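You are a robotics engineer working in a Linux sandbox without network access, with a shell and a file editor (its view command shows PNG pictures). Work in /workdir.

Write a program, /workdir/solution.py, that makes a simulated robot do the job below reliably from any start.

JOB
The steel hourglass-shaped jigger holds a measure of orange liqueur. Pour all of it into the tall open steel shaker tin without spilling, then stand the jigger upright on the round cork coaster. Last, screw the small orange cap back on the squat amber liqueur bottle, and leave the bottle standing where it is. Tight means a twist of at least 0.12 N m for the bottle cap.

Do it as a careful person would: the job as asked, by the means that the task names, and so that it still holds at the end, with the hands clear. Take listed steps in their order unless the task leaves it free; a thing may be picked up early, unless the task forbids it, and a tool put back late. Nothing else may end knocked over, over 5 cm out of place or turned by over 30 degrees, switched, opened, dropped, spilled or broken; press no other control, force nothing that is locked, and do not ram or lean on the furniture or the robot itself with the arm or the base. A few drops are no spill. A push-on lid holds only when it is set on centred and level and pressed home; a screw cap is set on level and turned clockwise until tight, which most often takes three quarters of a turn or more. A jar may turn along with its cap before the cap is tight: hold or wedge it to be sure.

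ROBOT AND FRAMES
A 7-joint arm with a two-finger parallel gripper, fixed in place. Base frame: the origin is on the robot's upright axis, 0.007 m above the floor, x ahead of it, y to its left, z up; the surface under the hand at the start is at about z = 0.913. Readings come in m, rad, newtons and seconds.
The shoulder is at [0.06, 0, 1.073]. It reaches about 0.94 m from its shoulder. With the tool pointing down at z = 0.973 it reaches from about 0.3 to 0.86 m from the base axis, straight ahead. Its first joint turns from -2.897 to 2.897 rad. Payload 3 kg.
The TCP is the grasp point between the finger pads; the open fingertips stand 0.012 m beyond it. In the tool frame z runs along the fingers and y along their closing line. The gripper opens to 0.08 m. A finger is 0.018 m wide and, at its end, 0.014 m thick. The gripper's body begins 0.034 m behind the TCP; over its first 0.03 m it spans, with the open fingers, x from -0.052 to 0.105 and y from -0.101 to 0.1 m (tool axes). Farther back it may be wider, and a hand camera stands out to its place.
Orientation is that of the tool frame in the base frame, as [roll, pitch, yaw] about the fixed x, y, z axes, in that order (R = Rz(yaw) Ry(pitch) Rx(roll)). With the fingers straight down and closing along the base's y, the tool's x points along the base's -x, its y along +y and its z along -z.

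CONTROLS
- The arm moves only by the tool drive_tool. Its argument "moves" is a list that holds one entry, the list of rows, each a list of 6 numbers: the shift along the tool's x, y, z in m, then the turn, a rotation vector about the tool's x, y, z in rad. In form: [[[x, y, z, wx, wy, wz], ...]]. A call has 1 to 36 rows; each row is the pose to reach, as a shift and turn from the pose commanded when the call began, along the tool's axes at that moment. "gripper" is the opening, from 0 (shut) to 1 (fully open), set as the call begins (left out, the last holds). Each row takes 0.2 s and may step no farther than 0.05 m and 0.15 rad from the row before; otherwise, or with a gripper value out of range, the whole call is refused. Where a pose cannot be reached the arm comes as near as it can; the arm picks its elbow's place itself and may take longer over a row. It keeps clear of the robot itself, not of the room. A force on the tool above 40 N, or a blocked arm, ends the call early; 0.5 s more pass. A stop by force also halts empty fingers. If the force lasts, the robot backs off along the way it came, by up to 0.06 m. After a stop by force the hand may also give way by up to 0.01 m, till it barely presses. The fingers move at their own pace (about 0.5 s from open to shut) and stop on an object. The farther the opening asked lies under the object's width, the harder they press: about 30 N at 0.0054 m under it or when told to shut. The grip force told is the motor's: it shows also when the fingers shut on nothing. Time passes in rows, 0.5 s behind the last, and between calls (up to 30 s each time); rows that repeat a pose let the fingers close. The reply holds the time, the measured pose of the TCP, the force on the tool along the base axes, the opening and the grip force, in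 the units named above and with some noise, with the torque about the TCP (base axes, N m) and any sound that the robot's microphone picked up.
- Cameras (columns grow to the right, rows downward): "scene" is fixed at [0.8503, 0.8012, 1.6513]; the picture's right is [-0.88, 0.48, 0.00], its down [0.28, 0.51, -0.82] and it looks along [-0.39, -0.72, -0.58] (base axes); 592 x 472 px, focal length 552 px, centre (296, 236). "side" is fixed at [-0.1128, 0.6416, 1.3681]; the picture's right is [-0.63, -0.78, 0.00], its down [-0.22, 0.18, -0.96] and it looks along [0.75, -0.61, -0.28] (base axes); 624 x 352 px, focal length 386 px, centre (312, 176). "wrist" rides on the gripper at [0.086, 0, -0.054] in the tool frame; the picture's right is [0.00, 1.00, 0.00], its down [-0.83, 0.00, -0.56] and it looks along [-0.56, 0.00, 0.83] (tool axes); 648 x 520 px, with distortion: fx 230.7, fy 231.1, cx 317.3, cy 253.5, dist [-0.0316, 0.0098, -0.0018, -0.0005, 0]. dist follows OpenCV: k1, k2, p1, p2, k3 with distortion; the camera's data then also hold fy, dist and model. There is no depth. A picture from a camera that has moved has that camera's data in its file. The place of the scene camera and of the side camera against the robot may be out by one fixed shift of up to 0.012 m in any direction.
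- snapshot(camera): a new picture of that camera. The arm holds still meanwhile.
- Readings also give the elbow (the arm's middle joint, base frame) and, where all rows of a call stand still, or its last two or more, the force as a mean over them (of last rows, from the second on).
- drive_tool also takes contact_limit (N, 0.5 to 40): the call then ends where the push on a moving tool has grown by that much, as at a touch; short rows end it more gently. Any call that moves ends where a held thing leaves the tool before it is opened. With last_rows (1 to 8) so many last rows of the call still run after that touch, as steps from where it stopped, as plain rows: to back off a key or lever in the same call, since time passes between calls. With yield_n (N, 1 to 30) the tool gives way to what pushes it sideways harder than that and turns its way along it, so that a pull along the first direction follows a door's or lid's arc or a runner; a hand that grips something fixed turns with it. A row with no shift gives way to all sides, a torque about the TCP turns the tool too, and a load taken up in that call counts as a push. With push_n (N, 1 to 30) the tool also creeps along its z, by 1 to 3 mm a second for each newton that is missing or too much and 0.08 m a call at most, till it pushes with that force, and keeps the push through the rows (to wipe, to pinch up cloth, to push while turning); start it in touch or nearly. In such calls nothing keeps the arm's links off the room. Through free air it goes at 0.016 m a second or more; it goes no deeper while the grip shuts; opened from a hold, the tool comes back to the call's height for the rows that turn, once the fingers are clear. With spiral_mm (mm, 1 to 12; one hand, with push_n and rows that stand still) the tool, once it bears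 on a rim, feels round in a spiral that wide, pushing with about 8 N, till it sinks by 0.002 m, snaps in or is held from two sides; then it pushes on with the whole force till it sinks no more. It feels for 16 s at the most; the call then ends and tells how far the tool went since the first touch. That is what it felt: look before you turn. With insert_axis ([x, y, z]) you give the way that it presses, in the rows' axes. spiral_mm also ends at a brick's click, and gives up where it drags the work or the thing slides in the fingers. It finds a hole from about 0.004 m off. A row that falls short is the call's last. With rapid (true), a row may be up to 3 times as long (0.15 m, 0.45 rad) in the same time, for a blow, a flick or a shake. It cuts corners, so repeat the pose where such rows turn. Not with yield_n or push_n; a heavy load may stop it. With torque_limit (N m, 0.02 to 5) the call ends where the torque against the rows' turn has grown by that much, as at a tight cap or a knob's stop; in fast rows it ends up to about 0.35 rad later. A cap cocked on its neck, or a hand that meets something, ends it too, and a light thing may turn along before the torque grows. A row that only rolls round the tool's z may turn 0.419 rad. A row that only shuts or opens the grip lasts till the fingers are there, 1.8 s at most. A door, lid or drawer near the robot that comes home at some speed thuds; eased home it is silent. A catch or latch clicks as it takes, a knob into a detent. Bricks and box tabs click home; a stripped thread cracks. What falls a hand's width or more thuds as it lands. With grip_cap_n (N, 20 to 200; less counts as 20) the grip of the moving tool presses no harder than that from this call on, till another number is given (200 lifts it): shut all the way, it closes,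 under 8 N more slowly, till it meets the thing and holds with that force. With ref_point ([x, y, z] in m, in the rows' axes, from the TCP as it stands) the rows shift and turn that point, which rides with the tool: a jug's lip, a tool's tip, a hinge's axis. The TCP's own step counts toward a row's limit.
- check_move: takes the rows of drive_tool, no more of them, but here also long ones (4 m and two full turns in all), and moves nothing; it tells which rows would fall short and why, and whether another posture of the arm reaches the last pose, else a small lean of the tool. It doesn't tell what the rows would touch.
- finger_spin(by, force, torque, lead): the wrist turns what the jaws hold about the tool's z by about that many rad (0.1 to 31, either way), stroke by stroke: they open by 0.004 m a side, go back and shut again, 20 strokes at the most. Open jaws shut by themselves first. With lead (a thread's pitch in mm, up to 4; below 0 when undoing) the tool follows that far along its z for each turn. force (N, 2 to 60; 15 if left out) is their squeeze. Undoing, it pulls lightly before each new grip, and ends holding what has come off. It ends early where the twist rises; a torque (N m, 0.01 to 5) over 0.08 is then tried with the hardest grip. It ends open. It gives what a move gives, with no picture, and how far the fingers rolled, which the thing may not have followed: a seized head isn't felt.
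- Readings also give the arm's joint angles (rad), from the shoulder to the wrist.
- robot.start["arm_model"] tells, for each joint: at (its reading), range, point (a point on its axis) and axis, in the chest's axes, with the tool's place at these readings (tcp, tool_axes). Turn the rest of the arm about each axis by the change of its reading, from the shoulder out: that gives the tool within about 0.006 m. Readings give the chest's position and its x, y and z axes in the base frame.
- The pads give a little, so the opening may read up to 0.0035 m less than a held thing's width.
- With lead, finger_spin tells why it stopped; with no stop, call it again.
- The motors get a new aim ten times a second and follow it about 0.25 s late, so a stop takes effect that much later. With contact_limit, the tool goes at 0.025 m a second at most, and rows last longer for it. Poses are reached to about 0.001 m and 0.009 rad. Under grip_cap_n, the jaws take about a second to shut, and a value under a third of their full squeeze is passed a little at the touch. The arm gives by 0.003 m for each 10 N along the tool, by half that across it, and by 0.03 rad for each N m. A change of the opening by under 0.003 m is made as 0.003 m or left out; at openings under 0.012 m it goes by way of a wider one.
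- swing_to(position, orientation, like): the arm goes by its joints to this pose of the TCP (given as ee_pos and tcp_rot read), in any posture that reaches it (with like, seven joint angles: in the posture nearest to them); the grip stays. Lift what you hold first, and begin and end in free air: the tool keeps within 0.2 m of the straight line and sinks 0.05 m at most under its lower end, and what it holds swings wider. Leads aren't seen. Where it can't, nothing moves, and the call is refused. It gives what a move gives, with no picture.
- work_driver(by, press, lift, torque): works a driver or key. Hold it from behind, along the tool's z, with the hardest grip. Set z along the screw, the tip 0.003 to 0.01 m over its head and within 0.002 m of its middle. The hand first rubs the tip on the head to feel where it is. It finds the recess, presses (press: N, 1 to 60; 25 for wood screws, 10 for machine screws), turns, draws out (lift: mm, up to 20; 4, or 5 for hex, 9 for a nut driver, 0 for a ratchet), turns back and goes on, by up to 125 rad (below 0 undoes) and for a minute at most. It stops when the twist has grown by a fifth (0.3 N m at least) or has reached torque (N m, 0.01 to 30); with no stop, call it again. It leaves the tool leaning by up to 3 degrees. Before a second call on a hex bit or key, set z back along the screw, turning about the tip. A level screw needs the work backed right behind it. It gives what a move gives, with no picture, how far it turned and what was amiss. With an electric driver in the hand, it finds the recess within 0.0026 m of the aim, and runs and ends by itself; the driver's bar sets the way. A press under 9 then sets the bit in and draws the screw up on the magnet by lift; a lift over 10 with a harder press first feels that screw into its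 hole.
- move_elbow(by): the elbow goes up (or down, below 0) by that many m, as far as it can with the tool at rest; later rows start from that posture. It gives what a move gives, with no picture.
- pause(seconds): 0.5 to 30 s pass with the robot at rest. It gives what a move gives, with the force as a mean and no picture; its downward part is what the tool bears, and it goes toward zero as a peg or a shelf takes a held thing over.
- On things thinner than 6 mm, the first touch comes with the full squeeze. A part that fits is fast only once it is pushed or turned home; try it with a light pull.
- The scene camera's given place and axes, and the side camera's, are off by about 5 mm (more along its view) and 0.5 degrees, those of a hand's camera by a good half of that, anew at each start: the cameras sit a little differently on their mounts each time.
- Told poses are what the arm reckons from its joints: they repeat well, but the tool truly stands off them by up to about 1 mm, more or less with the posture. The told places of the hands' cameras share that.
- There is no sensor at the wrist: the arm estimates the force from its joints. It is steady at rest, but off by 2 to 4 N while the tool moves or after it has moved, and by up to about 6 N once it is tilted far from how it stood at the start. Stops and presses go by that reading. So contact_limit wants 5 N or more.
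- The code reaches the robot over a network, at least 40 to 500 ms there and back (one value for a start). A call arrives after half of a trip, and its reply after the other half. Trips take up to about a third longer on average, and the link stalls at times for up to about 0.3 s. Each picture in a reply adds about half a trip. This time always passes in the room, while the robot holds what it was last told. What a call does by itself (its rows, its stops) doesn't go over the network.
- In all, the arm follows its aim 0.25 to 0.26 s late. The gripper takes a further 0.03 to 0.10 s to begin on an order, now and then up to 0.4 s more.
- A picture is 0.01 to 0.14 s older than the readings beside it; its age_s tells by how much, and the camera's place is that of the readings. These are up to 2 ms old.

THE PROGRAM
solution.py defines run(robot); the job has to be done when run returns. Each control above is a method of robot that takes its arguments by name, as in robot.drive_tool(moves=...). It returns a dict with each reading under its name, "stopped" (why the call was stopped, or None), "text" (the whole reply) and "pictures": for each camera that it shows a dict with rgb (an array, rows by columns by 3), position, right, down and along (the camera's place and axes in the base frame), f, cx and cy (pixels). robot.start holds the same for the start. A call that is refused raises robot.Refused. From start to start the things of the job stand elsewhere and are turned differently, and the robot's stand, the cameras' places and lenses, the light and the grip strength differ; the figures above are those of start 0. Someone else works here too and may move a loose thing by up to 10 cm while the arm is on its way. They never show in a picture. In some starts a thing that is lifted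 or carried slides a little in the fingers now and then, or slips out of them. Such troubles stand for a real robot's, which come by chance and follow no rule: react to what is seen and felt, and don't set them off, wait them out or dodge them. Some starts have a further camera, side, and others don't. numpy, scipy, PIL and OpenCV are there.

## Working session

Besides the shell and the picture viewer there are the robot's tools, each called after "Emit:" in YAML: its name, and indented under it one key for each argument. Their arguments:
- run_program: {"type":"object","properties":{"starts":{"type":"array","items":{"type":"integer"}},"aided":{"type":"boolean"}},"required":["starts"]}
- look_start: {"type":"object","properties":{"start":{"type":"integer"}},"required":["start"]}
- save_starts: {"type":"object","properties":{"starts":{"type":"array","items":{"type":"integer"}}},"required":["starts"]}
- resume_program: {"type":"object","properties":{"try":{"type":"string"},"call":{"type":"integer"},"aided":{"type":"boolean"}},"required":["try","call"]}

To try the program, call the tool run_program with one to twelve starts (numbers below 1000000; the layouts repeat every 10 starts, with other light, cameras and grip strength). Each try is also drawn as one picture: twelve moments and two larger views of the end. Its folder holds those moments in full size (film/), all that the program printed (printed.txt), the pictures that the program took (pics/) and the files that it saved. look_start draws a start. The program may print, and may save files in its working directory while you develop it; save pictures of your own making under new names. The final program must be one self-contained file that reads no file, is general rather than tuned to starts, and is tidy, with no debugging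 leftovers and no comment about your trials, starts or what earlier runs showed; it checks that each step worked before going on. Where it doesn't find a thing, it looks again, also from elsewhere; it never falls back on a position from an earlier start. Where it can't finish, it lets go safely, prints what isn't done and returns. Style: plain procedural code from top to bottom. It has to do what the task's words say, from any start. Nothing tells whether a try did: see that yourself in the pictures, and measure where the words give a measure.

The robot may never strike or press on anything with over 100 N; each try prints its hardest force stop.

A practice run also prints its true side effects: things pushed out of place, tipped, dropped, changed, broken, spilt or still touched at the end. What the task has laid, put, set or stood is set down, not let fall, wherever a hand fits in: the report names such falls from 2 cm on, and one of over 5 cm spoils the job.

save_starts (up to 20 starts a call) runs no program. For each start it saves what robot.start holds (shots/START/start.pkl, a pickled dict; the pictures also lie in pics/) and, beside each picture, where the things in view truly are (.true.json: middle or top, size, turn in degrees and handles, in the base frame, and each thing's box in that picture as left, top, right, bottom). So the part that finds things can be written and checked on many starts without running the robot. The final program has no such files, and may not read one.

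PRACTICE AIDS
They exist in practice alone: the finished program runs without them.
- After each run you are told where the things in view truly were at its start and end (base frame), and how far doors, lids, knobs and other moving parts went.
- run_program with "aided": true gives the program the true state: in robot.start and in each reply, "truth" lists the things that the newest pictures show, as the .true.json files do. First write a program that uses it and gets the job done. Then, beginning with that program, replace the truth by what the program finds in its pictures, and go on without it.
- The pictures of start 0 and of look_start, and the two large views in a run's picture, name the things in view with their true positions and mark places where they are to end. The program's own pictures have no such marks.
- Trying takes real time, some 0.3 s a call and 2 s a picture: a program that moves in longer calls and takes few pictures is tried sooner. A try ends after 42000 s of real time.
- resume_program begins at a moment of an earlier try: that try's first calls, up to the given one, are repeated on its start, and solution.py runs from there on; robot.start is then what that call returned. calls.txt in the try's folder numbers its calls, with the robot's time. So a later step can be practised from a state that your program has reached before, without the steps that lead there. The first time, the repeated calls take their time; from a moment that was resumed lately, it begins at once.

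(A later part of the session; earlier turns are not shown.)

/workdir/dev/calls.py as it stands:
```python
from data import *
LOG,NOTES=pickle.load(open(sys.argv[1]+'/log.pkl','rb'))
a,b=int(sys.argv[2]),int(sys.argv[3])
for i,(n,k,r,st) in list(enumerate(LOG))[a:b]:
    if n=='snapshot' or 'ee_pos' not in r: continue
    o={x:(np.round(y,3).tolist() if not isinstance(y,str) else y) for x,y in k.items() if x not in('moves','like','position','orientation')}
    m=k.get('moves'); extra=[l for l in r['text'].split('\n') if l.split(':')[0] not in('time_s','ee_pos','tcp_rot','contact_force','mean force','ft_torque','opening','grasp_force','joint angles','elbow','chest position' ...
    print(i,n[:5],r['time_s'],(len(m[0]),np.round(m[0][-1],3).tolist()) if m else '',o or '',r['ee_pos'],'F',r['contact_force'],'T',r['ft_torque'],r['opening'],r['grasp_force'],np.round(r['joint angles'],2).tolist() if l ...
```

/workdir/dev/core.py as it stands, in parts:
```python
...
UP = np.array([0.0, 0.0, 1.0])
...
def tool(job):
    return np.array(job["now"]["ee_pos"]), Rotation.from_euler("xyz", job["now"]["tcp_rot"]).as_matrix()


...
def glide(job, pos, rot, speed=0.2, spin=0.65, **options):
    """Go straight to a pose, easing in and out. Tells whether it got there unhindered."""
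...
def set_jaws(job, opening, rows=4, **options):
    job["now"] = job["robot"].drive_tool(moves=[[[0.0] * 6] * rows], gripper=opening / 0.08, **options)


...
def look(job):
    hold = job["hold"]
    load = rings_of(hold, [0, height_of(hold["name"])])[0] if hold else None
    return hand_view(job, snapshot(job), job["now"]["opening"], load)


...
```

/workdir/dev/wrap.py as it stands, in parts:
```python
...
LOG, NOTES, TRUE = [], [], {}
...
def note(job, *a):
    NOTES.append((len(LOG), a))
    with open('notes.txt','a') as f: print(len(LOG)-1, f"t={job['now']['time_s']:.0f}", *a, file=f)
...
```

```bash
cd /workdir && python dev/calls.py runs/012_start38 1 32 | cut -c1-200;  python dev/calls.py runs/012_start38 50 64 | cut -c1-200
```

```text
1 pause 150.3  {'seconds': 0.5} [0.7277, 0.0457, 1.1282] F [-2.5, -0.6, -0.7] T [0.32, -0.24, 0.0] 0.0476 0.1  
2 drive 151.9 (4, [0.0, 0.0, 0.0, 0.0, 0.0, 0.0]) {'gripper': 0.562} [0.7276, 0.0457, 1.1282] F [-2.5, -0.7, -0.6] T [0.32, -0.25, 0.0] 0.0445 0.0  
3 drive 153.2 (3, [0.0, 0.0, 0.0, 0.0, 0.0, 0.0])  [0.7277, 0.0457, 1.1282] F [-2.3, -0.7, -0.7] T [0.34, -0.22, 0.01] 0.0445 0.1  
4 drive 155.4 (6, [0.0, 0.0, 0.0, 0.0, 0.0, 0.0]) {'gripper': 0.0, 'grip_cap_n': 200} [0.7277, 0.0457, 1.1282] F [-2.6, -0.6, -0.6] T [0.32, -0.24, 0.01] 0.0316 28.6  
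5 drive 157.8 (8, [0, 0, 0, 0, 0, 0]) {'push_n': 20} [0.7277, 0.0456, 1.1279] F [-3.8, -0.8, 19.4] T [0.27, -0.09, -0.02] 0.0316 28.7  
6 drive 160.1 (8, [0.0, 0.0, 0.0, 0.0, 0.0, 0.42]) {'push_n': 20} [0.7276, 0.0456, 1.1279] F [-2.7, -1.6, 18.1] T [0.19, -0.17, 0.03] 0.0316 29.6  
7 pause 161.4  {'seconds': 0.5} [0.7276, 0.0455, 1.1278] F [-2.8, -1.4, 18.6] T [0.13, -0.13, 0.0] 0.0316 29.0  
8 pause 162.6  {'seconds': 0.5} [0.7276, 0.0455, 1.1278] F [-2.8, -1.4, 18.6] T [0.15, -0.12, -0.01] 0.0316 29.0  
9 pause 163.9  {'seconds': 0.5} [0.7276, 0.0455, 1.1278] F [-2.2, -1.2, 19.2] T [0.11, -0.05, 0.08] 0.0316 28.7  
10 drive 166.0 (4, [0.0, 0.0, 0.0, 0.0, 0.0, 0.0]) {'gripper': 0.562} [0.7276, 0.0456, 1.1279] F [-1.2, -0.8, 1.3] T [0.27, -0.32, -0.05] 0.0452 0.1  
11 pause 167.3  {'seconds': 0.5} [0.7276, 0.0456, 1.1279] F [-1.4, -0.9, 1.3] T [0.28, -0.35, -0.05] 0.0452 0.1  
12 pause 168.5  {'seconds': 0.5} [0.7276, 0.0455, 1.1279] F [-1.4, -0.7, 1.4] T [0.27, -0.35, -0.08] 0.0452 0.0  
13 pause 169.8  {'seconds': 0.5} [0.7276, 0.0455, 1.1279] F [-1.4, -0.8, 1.4] T [0.28, -0.35, -0.07] 0.0452 0.1  
15 drive 172.6 (8, [0.0, 0.0, -0.0, 0.004, 0.006, -0.421])  [0.7275, 0.0457, 1.1165] F [-1.9, -0.6, 2.4] T [0.23, -0.14, 0.07] 0.0452 0.0  
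16 drive 174.8 (6, [0.0, 0.0, 0.0, 0.0, 0.0, 0.0]) {'gripper': 0.0, 'grip_cap_n': 200} [0.7274, 0.0457, 1.1165] F [-2.0, -0.7, 2.3] T [0.22, -0.13, 0.07] 0.032 28.7  
17 drive 177.3 (8, [0, 0, 0, 0, 0, 0]) {'push_n': 20} [0.7275, 0.0457, 1.1163] F [-4.2, -0.5, 18.5] T [0.21, -0.19, 0.03] 0.032 28.7  
18 drive 179.7 (8, [0.0, 0.0, 0.0, 0.0, 0.0, 0.42]) {'push_n': 20} [0.7276, 0.0457, 1.116] F [-4.5, -2.0, 19.8] T [0.22, -0.24, -0.1] 0.032 28.7  
19 pause 180.9  {'seconds': 0.5} [0.7276, 0.0457, 1.116] F [-4.4, -2.0, 19.5] T [0.2, -0.32, -0.1] 0.032 28.6  
20 pause 182.2  {'seconds': 0.5} [0.7276, 0.0457, 1.116] F [-4.7, -2.0, 19.2] T [0.23, -0.32, -0.1] 0.032 29.1  
21 pause 183.5  {'seconds': 0.5} [0.7277, 0.0458, 1.1159] F [-4.5, -1.8, 19.1] T [0.23, -0.35, -0.11] 0.032 29.5  
22 drive 185.6 (4, [0.0, 0.0, 0.0, 0.0, 0.0, 0.0]) {'gripper': 0.562} [0.7277, 0.0458, 1.116] F [-1.5, -2.1, 2.7] T [0.38, -0.15, -0.12] 0.0452 0.0  
23 pause 186.8  {'seconds': 0.5} [0.7277, 0.0458, 1.1159] F [-1.5, -2.0, 2.8] T [0.36, -0.13, -0.09] 0.0452 0.0  
24 pause 188.1  {'seconds': 0.5} [0.7277, 0.0458, 1.1159] F [-1.4, -2.0, 2.9] T [0.35, -0.13, -0.08] 0.0452 0.1  
25 pause 189.3  {'seconds': 0.5} [0.7277, 0.0458, 1.1159] F [-1.4, -2.1, 2.9] T [0.37, -0.12, -0.08] 0.0452 0.0  
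27 drive 192.2 (8, [-0.0, 0.0, -0.012, 0.007, 0.004, -0.421])  [0.7279, 0.0455, 1.1175] F [-0.3, -2.4, 2.0] T [0.54, -0.11, -0.08] 0.0452 0.2  
28 drive 194.3 (6, [0.0, 0.0, 0.0, 0.0, 0.0, 0.0]) {'gripper': 0.0, 'grip_cap_n': 200} [0.7279, 0.0457, 1.1174] F [-0.7, -1.7, 2.3] T [0.56, -0.11, -0.09] 0.032 29.2  
29 drive 196.7 (8, [0, 0, 0, 0, 0, 0]) {'push_n': 20} [0.7279, 0.0457, 1.1173] F [-2.6, -1.9, 19.6] T [0.55, 0.04, -0.07] 0.032 29.0  
30 drive 199.1 (8, [0.0, 0.0, 0.0, 0.0, 0.0, 0.42]) {'push_n': 20} [0.7278, 0.0458, 1.1169] F [-5.5, -1.1, 19.3] T [0.39, -0.19, -0.21] 0.032 28.8  
31 pause 200.3  {'seconds': 0.5} [0.7278, 0.0458, 1.1169] F [-5.4, -1.2, 19.1] T [0.41, -0.18, -0.22] 0.032 28.8  
51 drive 231.0 (8, [0.001, 0.0, -0.012, -0.008, 0.001, -0.421])  [0.7271, 0.0465, 1.1228] F [-0.5, -3.8, 1.6] T [0.46, -0.06, -0.06] 0.0452 0.0  
52 drive 233.2 (6, [0.0, 0.0, 0.0, 0.0, 0.0, 0.0]) {'gripper': 0.0, 'grip_cap_n': 200} [0.727, 0.0465, 1.1227] F [-1.7, -4.1, 2.4] T [0.62, -0.24, -0.22] 0.032 29.5  
53 drive 235.6 (8, [0, 0, 0, 0, 0, 0]) {'push_n': 10} [0.727, 0.0465, 1.1226] F [-2.1, -4.0, 10.7] T [0.56, -0.16, -0.18] 0.032 29.1  
54 drive 237.9 (8, [0.0, 0.0, 0.0, 0.0, 0.0, 0.42]) {'push_n': 10} [0.7276, 0.0462, 1.1225] F [-0.6, -1.7, 11.0] T [0.33, -0.08, -0.05] 0.032 28.8  
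55 pause 239.2  {'seconds': 0.5} [0.7276, 0.0462, 1.1225] F [-0.6, -1.6, 11.0] T [0.36, -0.09, -0.09] 0.032 29.5  
56 pause 240.4  {'seconds': 0.5} [0.7276, 0.0462, 1.1224] F [-0.7, -1.5, 10.9] T [0.37, -0.08, -0.13] 0.032 29.5  
57 pause 241.7  {'seconds': 0.5} [0.7276, 0.0462, 1.1224] F [-2.7, -0.6, 9.3] T [0.39, -0.13, -0.13] 0.032 29.0  
58 drive 243.9 (4, [0.0, 0.0, 0.0, 0.0, 0.0, 0.0]) {'gripper': 0.562} [0.7276, 0.0462, 1.1225] F [-1.8, -0.6, 1.5] T [0.43, -0.13, -0.11] 0.0452 0.0  
59 pause 245.1  {'seconds': 0.5} [0.7276, 0.0463, 1.1224] F [-1.8, -0.6, 1.6] T [0.41, -0.12, -0.11] 0.0452 0.1  
60 pause 246.3  {'seconds': 0.5} [0.7276, 0.0463, 1.1224] F [-1.9, -0.6, 1.5] T [0.42, -0.15, -0.11] 0.0452 0.0  
61 pause 247.6  {'seconds': 0.5} [0.7276, 0.0462, 1.1224] F [-1.9, -0.6, 1.6] T [0.43, -0.13, -0.1] 0.0452 0.1  
63 drive 250.4 (8, [-0.0, -0.0, -0.006, 0.001, -0.002, -0.418])  [0.7275, 0.046, 1.1227] F [-1.3, -0.2, 1.9] T [0.19, -0.05, -0.23] 0.0452 0.0  
```

```bash
cd /workdir/runs/012_start38/pics; python - <<'E'
import cv2,numpy as np,glob
fs=sorted(glob.glob('*_wrist.png'))[-16:]
ims=[cv2.resize((255*(cv2.imread(f)[120:420,235:435]/255)**0.7).astype(np.uint8),None,fx=1.6,fy=1.6,interpolation=cv2.INTER_CUBIC) for f in fs[2:12]]
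cv2.imwrite('/workdir/dev/z.png',np.vstack([np.hstack(ims[i:i+5]) for i in(0,5)]))
E
```

```text
(no output)
```

View /workdir/dev/z.png

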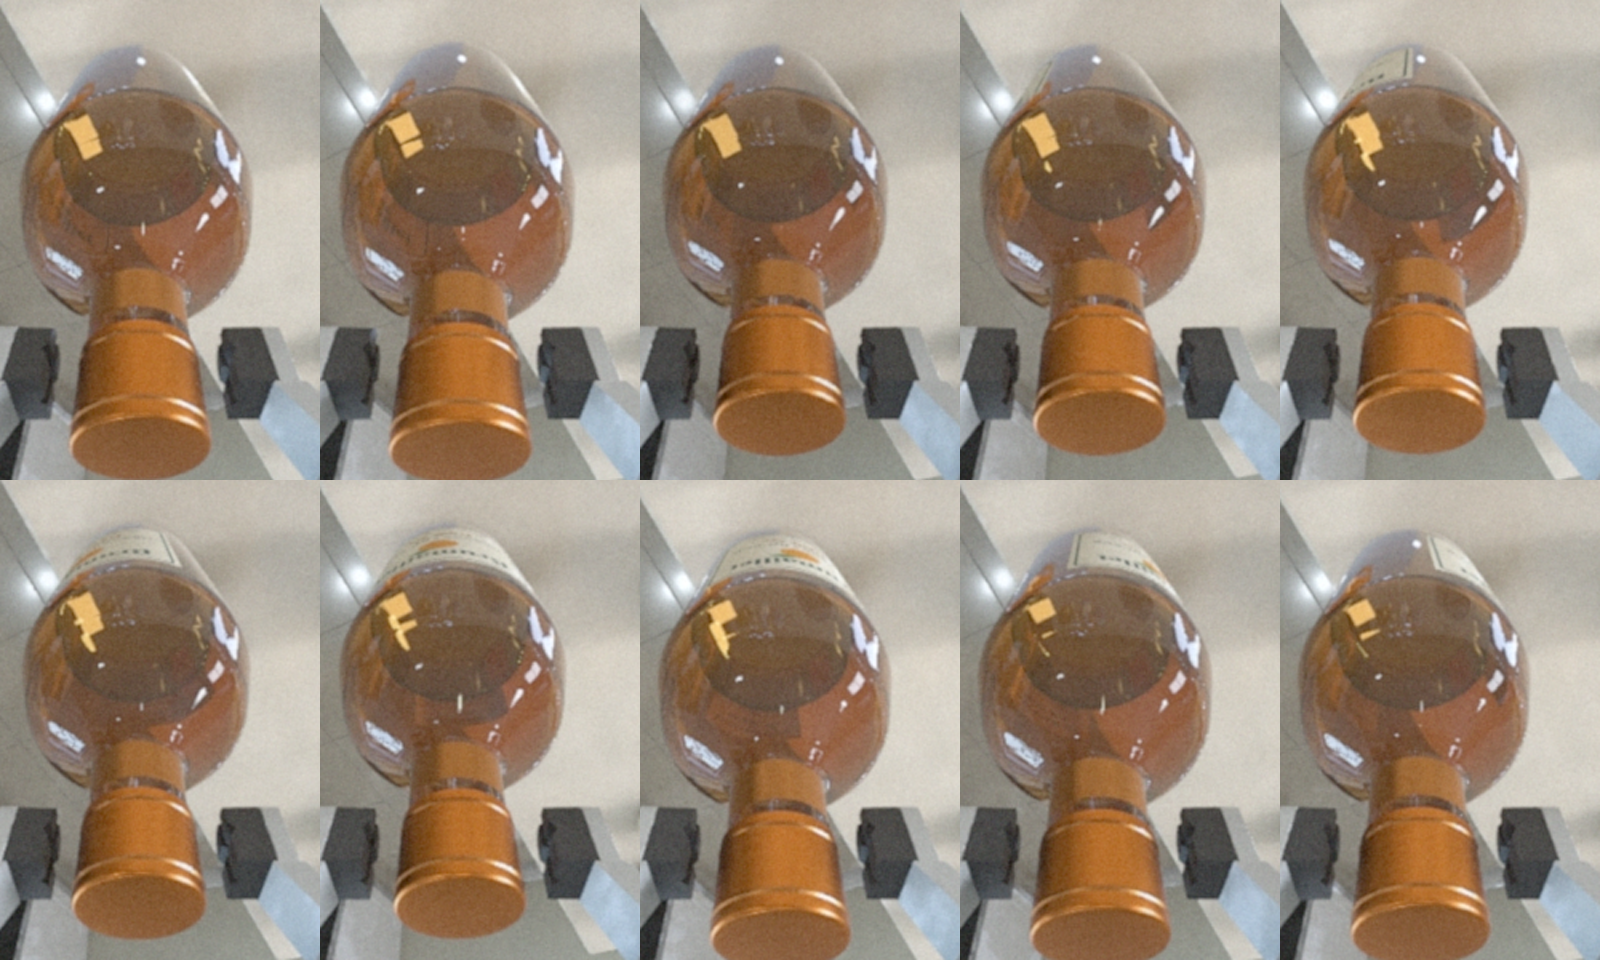

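```bash
cd /workdir && cat > dev/e6.py <<'E'

def tr(job,*tag):
    v=look(job); note(job,*tag,TRUE['bottle']['centre'],TRUE['bottle']['yaw'],(TRUE['cap']['yaw']-TRUE['bottle']['yaw'])%360); return v
def main(job):
    rb=job['robot']; job.update(pickle.load(open('/workdir/runs/009_start38/log.pkl','rb'))[0][45][3]); job['now']=rb.pause(seconds=0.5)
    def roll(a,step,still=0,**k):
        n=int(np.ceil(abs(a)/step)); job['now']=rb.drive_tool(moves=[[[0,0,0,0,0,a*min(i+1,n)/n] for i in range(n+still)]],**k); return job['now']['ft_torque'][2]
    set_jaws(job,0.045); p0,R0=tool(job); last=0
    for N,A in [(20,.3)]*3+[(20,.1)]*4+[(10,.1)]*2+[(15,.1)]*2+[(25,.1)]*2+[(3,.1)]*2:
        glide(job,p0+last*0.0006*UP,R0); glide(job,p0,R0); set_jaws(job,0,6,grip_cap_n=200); last=N
        job['now']=rb.drive_tool(moves=[[[0]*6]*8],push_n=N)
        t=[roll(A,0.05,push_n=N)]
        for k in range(3): t+=[roll(-0.04,0.014,push_n=N),roll(0.04,0.014,push_n=N)]
        t=np.array(t); z=tool(job)[0][2]
        set_jaws(job,0.045); tr(job,N,t,round((t[::2].mean()-t[1::2].mean())/2,2),round(z-p0[2],4))
E
cat dev/core.py dev/wrap.py dev/e6.py > solution.py
```

```text
(no output)
```

Emit:
resume_program:
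  try: "009_start38"
  call: 52
  aided: true

```text
start 38: the program ran to its end; ended at 448 s after 197 calls; force stops 0; side effects: none; picture: runs/013_start38/film.png
truly, at the start (base frame, m): jigger middle [0.536, 0.398, 0.972], turned -47.0 degrees; shaker tin middle [0.785, 0.224, 0.994], turned 128.0 degrees; coaster top [0.427, 0.343, 0.917], turned -145.0 degrees; orange liqueur bottle middle [0.727, 0.048, 1.02], turned -41.0 degrees; bottle pourer middle [0.881, 0.133, 1.284], turned -129.0 degrees
truly, at the end (base frame, m): jigger middle [0.536, 0.398, 0.972], turned -47.0 degrees; shaker tin middle [0.785, 0.224, 0.994], turned 128.0 degrees; coaster top [0.427, 0.343, 0.917], turned -145.0 degrees; orange liqueur bottle middle [0.728, 0.047, 1.02], turned -45.0 degrees; bottle cap middle [0.728, 0.047, 1.121], turned 22.0 degrees; mezcal bottle middle [0.881, 0.133, 1.086], turned -129.0 degrees; bottle pourer middle [0.881, 0.133, 1.284], turned -129.0 degrees; lime juice glass middle [1.053, -0.08, 0.947], turned 141.0 degrees
```

```bash
cd /workdir && sed 's/np.float64//g' runs/013_start38/notes.txt | cut -c1-260
```

```text
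15 t=172 20 [ 0.11 -0.12 -0.14 -0.19  0.04 -0.14  0.01] 0.08 -0.0008 [0.728, 0.046, 1.02] -43.0 149.0
28 t=192 20 [-0.02 -0.04 -0.19 -0.23 -0.08 -0.23 -0.15] 0.03 -0.001 [0.728, 0.047, 1.02] -43.0 133.0
41 t=213 20 [-0.16 -0.23 -0.16 -0.22  0.02 -0.03 -0.3 ] 0.01 -0.0003 [0.728, 0.047, 1.02] -43.0 116.0
54 t=232 20 [-0.09 -0.18 -0.1  -0.19 -0.04 -0.05  0.04] 0.05 -0.0011 [0.728, 0.047, 1.02] -43.0 114.0
67 t=252 20 [-0.16 -0.19 -0.05  0.01 -0.01 -0.09 -0.17] -0.0 -0.0009 [0.728, 0.047, 1.02] -43.0 109.0
80 t=272 20 [-0.05 -0.1  -0.12 -0.26  0.   -0.2   0.01] 0.07 -0.0006 [0.728, 0.047, 1.02] -43.0 102.0
93 t=291 20 [-0.11 -0.23 -0.12 -0.09  0.   -0.09 -0.16] 0.02 -0.001 [0.728, 0.046, 1.02] -43.0 99.0
106 t=310 10 [-0.1   0.07 -0.04  0.01  0.03 -0.09 -0.14] -0.03 0.0003 [0.728, 0.046, 1.02] -43.0 97.0
119 t=330 10 [-0.17 -0.02 -0.11 -0.23  0.02 -0.11 -0.2 ] 0.0 0.0003 [0.728, 0.046, 1.02] -43.0 91.0
132 t=349 15 [-0.17 -0.14 -0.17 -0.21 -0.06 -0.17 -0.19] 0.01 0.0004 [0.728, 0.046, 1.02] -43.0 87.0
145 t=369 15 [ 0.09 -0.1  -0.15 -0.08  0.01  0.01  0.04] 0.03 -0.0004 [0.728, 0.046, 1.02] -43.0 81.0
158 t=388 25 [ 0.19 -0.06  0.16 -0.04 -0.05 -0.19 -0.06] 0.08 -0.0001 [0.728, 0.046, 1.02] -43.0 76.0
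171 t=408 25 [ 0.11 -0.3   0.03 -0.27 -0.12 -0.1   0.17] 0.14 -0.0022 [0.728, 0.046, 1.02] -43.0 74.0
184 t=428 3 [ 0.15 -0.24  0.03 -0.21  0.05 -0.36  0.03] 0.17 -0.0008 [0.728, 0.047, 1.02] -42.0 69.0
197 t=447 3 [-0.07 -0.02 -0.06 -0.22 -0.07 -0.08 -0.09] 0.02 0.0003 [0.728, 0.047, 1.02] -45.0 67.0
```

```bash
cd /workdir && sed -i 's/for N,A in .*/for N,A in [(20,.42)]*3+[(20,.25)]+[(20,.1)]*5+[(20,.2)]*2+[(10,.1)]*3+[(15,.1)]*3+[(25,.1)]*3+[(3,.1)]*3:/' dev/e6.py; cat dev/core.py dev/wrap.py dev/e6.py > solution.py
```

```text
(no output)
```

Emit:
resume_program:
  try: "009_start38"
  call: 52
  aided: true

```text
start 38: the program ran to its end; ended at 609 s after 301 calls; force stops 0; side effects: none; picture: runs/014_start38/film.png
truly, at the start (base frame, m): jigger middle [0.536, 0.398, 0.972], turned -47.0 degrees; shaker tin middle [0.785, 0.224, 0.994], turned 128.0 degrees; coaster top [0.427, 0.343, 0.917], turned -145.0 degrees; orange liqueur bottle middle [0.727, 0.048, 1.02], turned -41.0 degrees; bottle pourer middle [0.881, 0.133, 1.284], turned -129.0 degrees
truly, at the end (base frame, m): jigger middle [0.536, 0.398, 0.972], turned -47.0 degrees; shaker tin middle [0.785, 0.224, 0.994], turned 128.0 degrees; coaster top [0.427, 0.343, 0.917], turned -145.0 degrees; orange liqueur bottle middle [0.726, 0.048, 1.02], turned -67.0 degrees; bottle cap middle [0.726, 0.048, 1.121], turned -10.0 degrees; mezcal bottle middle [0.881, 0.133, 1.086], turned -129.0 degrees; bottle pourer middle [0.881, 0.133, 1.284], turned -129.0 degrees; lime juice glass middle [1.053, -0.08, 0.947], turned 141.0 degrees
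```

```bash
cd /workdir && sed 's/np.float64//g' runs/014_start38/notes.txt | cut -c1-260
```

```text
15 t=172 20 [-0.1  -0.02  0.07 -0.05 -0.11 -0.17  0.09] 0.03 -0.0008 [0.728, 0.046, 1.02] -43.0 141.0
28 t=194 20 [ 0.06 -0.21 -0.14 -0.13 -0.09 -0.15 -0.23] 0.03 -0.0016 [0.728, 0.046, 1.02] -43.0 117.0
41 t=215 20 [-0.1  -0.11 -0.13 -0.07 -0.25 -0.1   0.02] -0.01 -0.0013 [0.728, 0.046, 1.02] -43.0 93.0
54 t=236 20 [-0.16 -0.12  0.2  -0.15 -0.07 -0.19  0.02] 0.08 -0.0012 [0.728, 0.047, 1.02] -43.0 78.0
67 t=257 20 [ 0.05 -0.08  0.   -0.29 -0.09 -0.22  0.03] 0.1 -0.0008 [0.728, 0.047, 1.02] -43.0 75.0
80 t=276 20 [ 0.07 -0.13  0.15 -0.15  0.34 -0.22  0.24] 0.18 -0.0003 [0.728, 0.047, 1.02] -42.0 71.0
93 t=296 20 [ 0.   -0.2  -0.03 -0.17  0.1   0.06  0.19] 0.08 -0.0022 [0.727, 0.047, 1.02] -42.0 72.0
106 t=315 20 [-0.02 -0.27 -0.1  -0.19  0.19 -0.27  0.08] 0.14 -0.0026 [0.727, 0.047, 1.02] -42.0 72.0
119 t=335 20 [-0.19 -0.19  0.12 -0.23  0.04 -0.15  0.22] 0.12 -0.0013 [0.728, 0.047, 1.02] -42.0 72.0
132 t=354 20 [ 0.19 -0.17  0.1  -0.54  0.   -0.33  0.11] 0.22 -0.0019 [0.727, 0.047, 1.02] -42.0 67.0
145 t=375 20 [ 0.29 -0.18 -0.04 -0.36  0.1  -0.52  0.02] 0.22 -0.003 [0.727, 0.046, 1.02] -42.0 65.0
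158 t=394 10 [ 0.08 -0.28 -0.07 -0.17  0.08 -0.17  0.01] 0.12 0.0001 [0.728, 0.047, 1.02] -43.0 60.0
171 t=414 10 [-0.02 -0.21  0.21 -0.2   0.07 -0.24  0.15] 0.16 -0.0005 [0.728, 0.047, 1.02] -47.0 57.0
184 t=433 10 [ 0.02 -0.3   0.21 -0.16  0.14 -0.22  0.07] 0.17 -0.0001 [0.727, 0.047, 1.02] -52.0 57.0
197 t=452 15 [ 0.04 -0.31  0.   -0.48  0.02 -0.27  0.12] 0.2 -0.0013 [0.727, 0.047, 1.02] -53.0 58.0
210 t=472 15 [ 0.16 -0.35  0.09 -0.24  0.32 -0.2  -0.06] 0.2 -0.0012 [0.727, 0.047, 1.02] -53.0 58.0
223 t=492 15 [ 0.12 -0.38  0.11 -0.3   0.13 -0.14  0.13] 0.2 -0.0004 [0.727, 0.047, 1.02] -52.0 57.0
236 t=511 25 [-0.11 -0.44  0.11 -0.19 -0.06 -0.33  0.06] 0.16 -0.0019 [0.727, 0.047, 1.02] -53.0 58.0
249 t=531 25 [-0.21 -0.28  0.13 -0.27  0.17 -0.28  0.1 ] 0.16 -0.0026 [0.727, 0.048, 1.02] -53.0 58.0
262 t=550 25 [ 0.08 -0.36  0.21 -0.43  0.08 -0.33 -0.01] 0.23 -0.0022 [0.727, 0.048, 1.02] -53.0 58.0
275 t=570 3 [-0.05  0.02 -0.15 -0.31  0.01 -0.25  0.03] 0.07 -0.0003 [0.727, 0.048, 1.02] -57.0 57.0
288 t=589 3 [-0.01 -0.15  0.11 -0.16  0.1  -0.07 -0.12] 0.07 0.0002 [0.727, 0.048, 1.02] -62.0 57.0
301 t=608 3 [ 0.02 -0.19 -0.06 -0.15 -0.15 -0.11 -0.07] 0.04 -0.0002 [0.726, 0.048, 1.02] -67.0 57.0
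```

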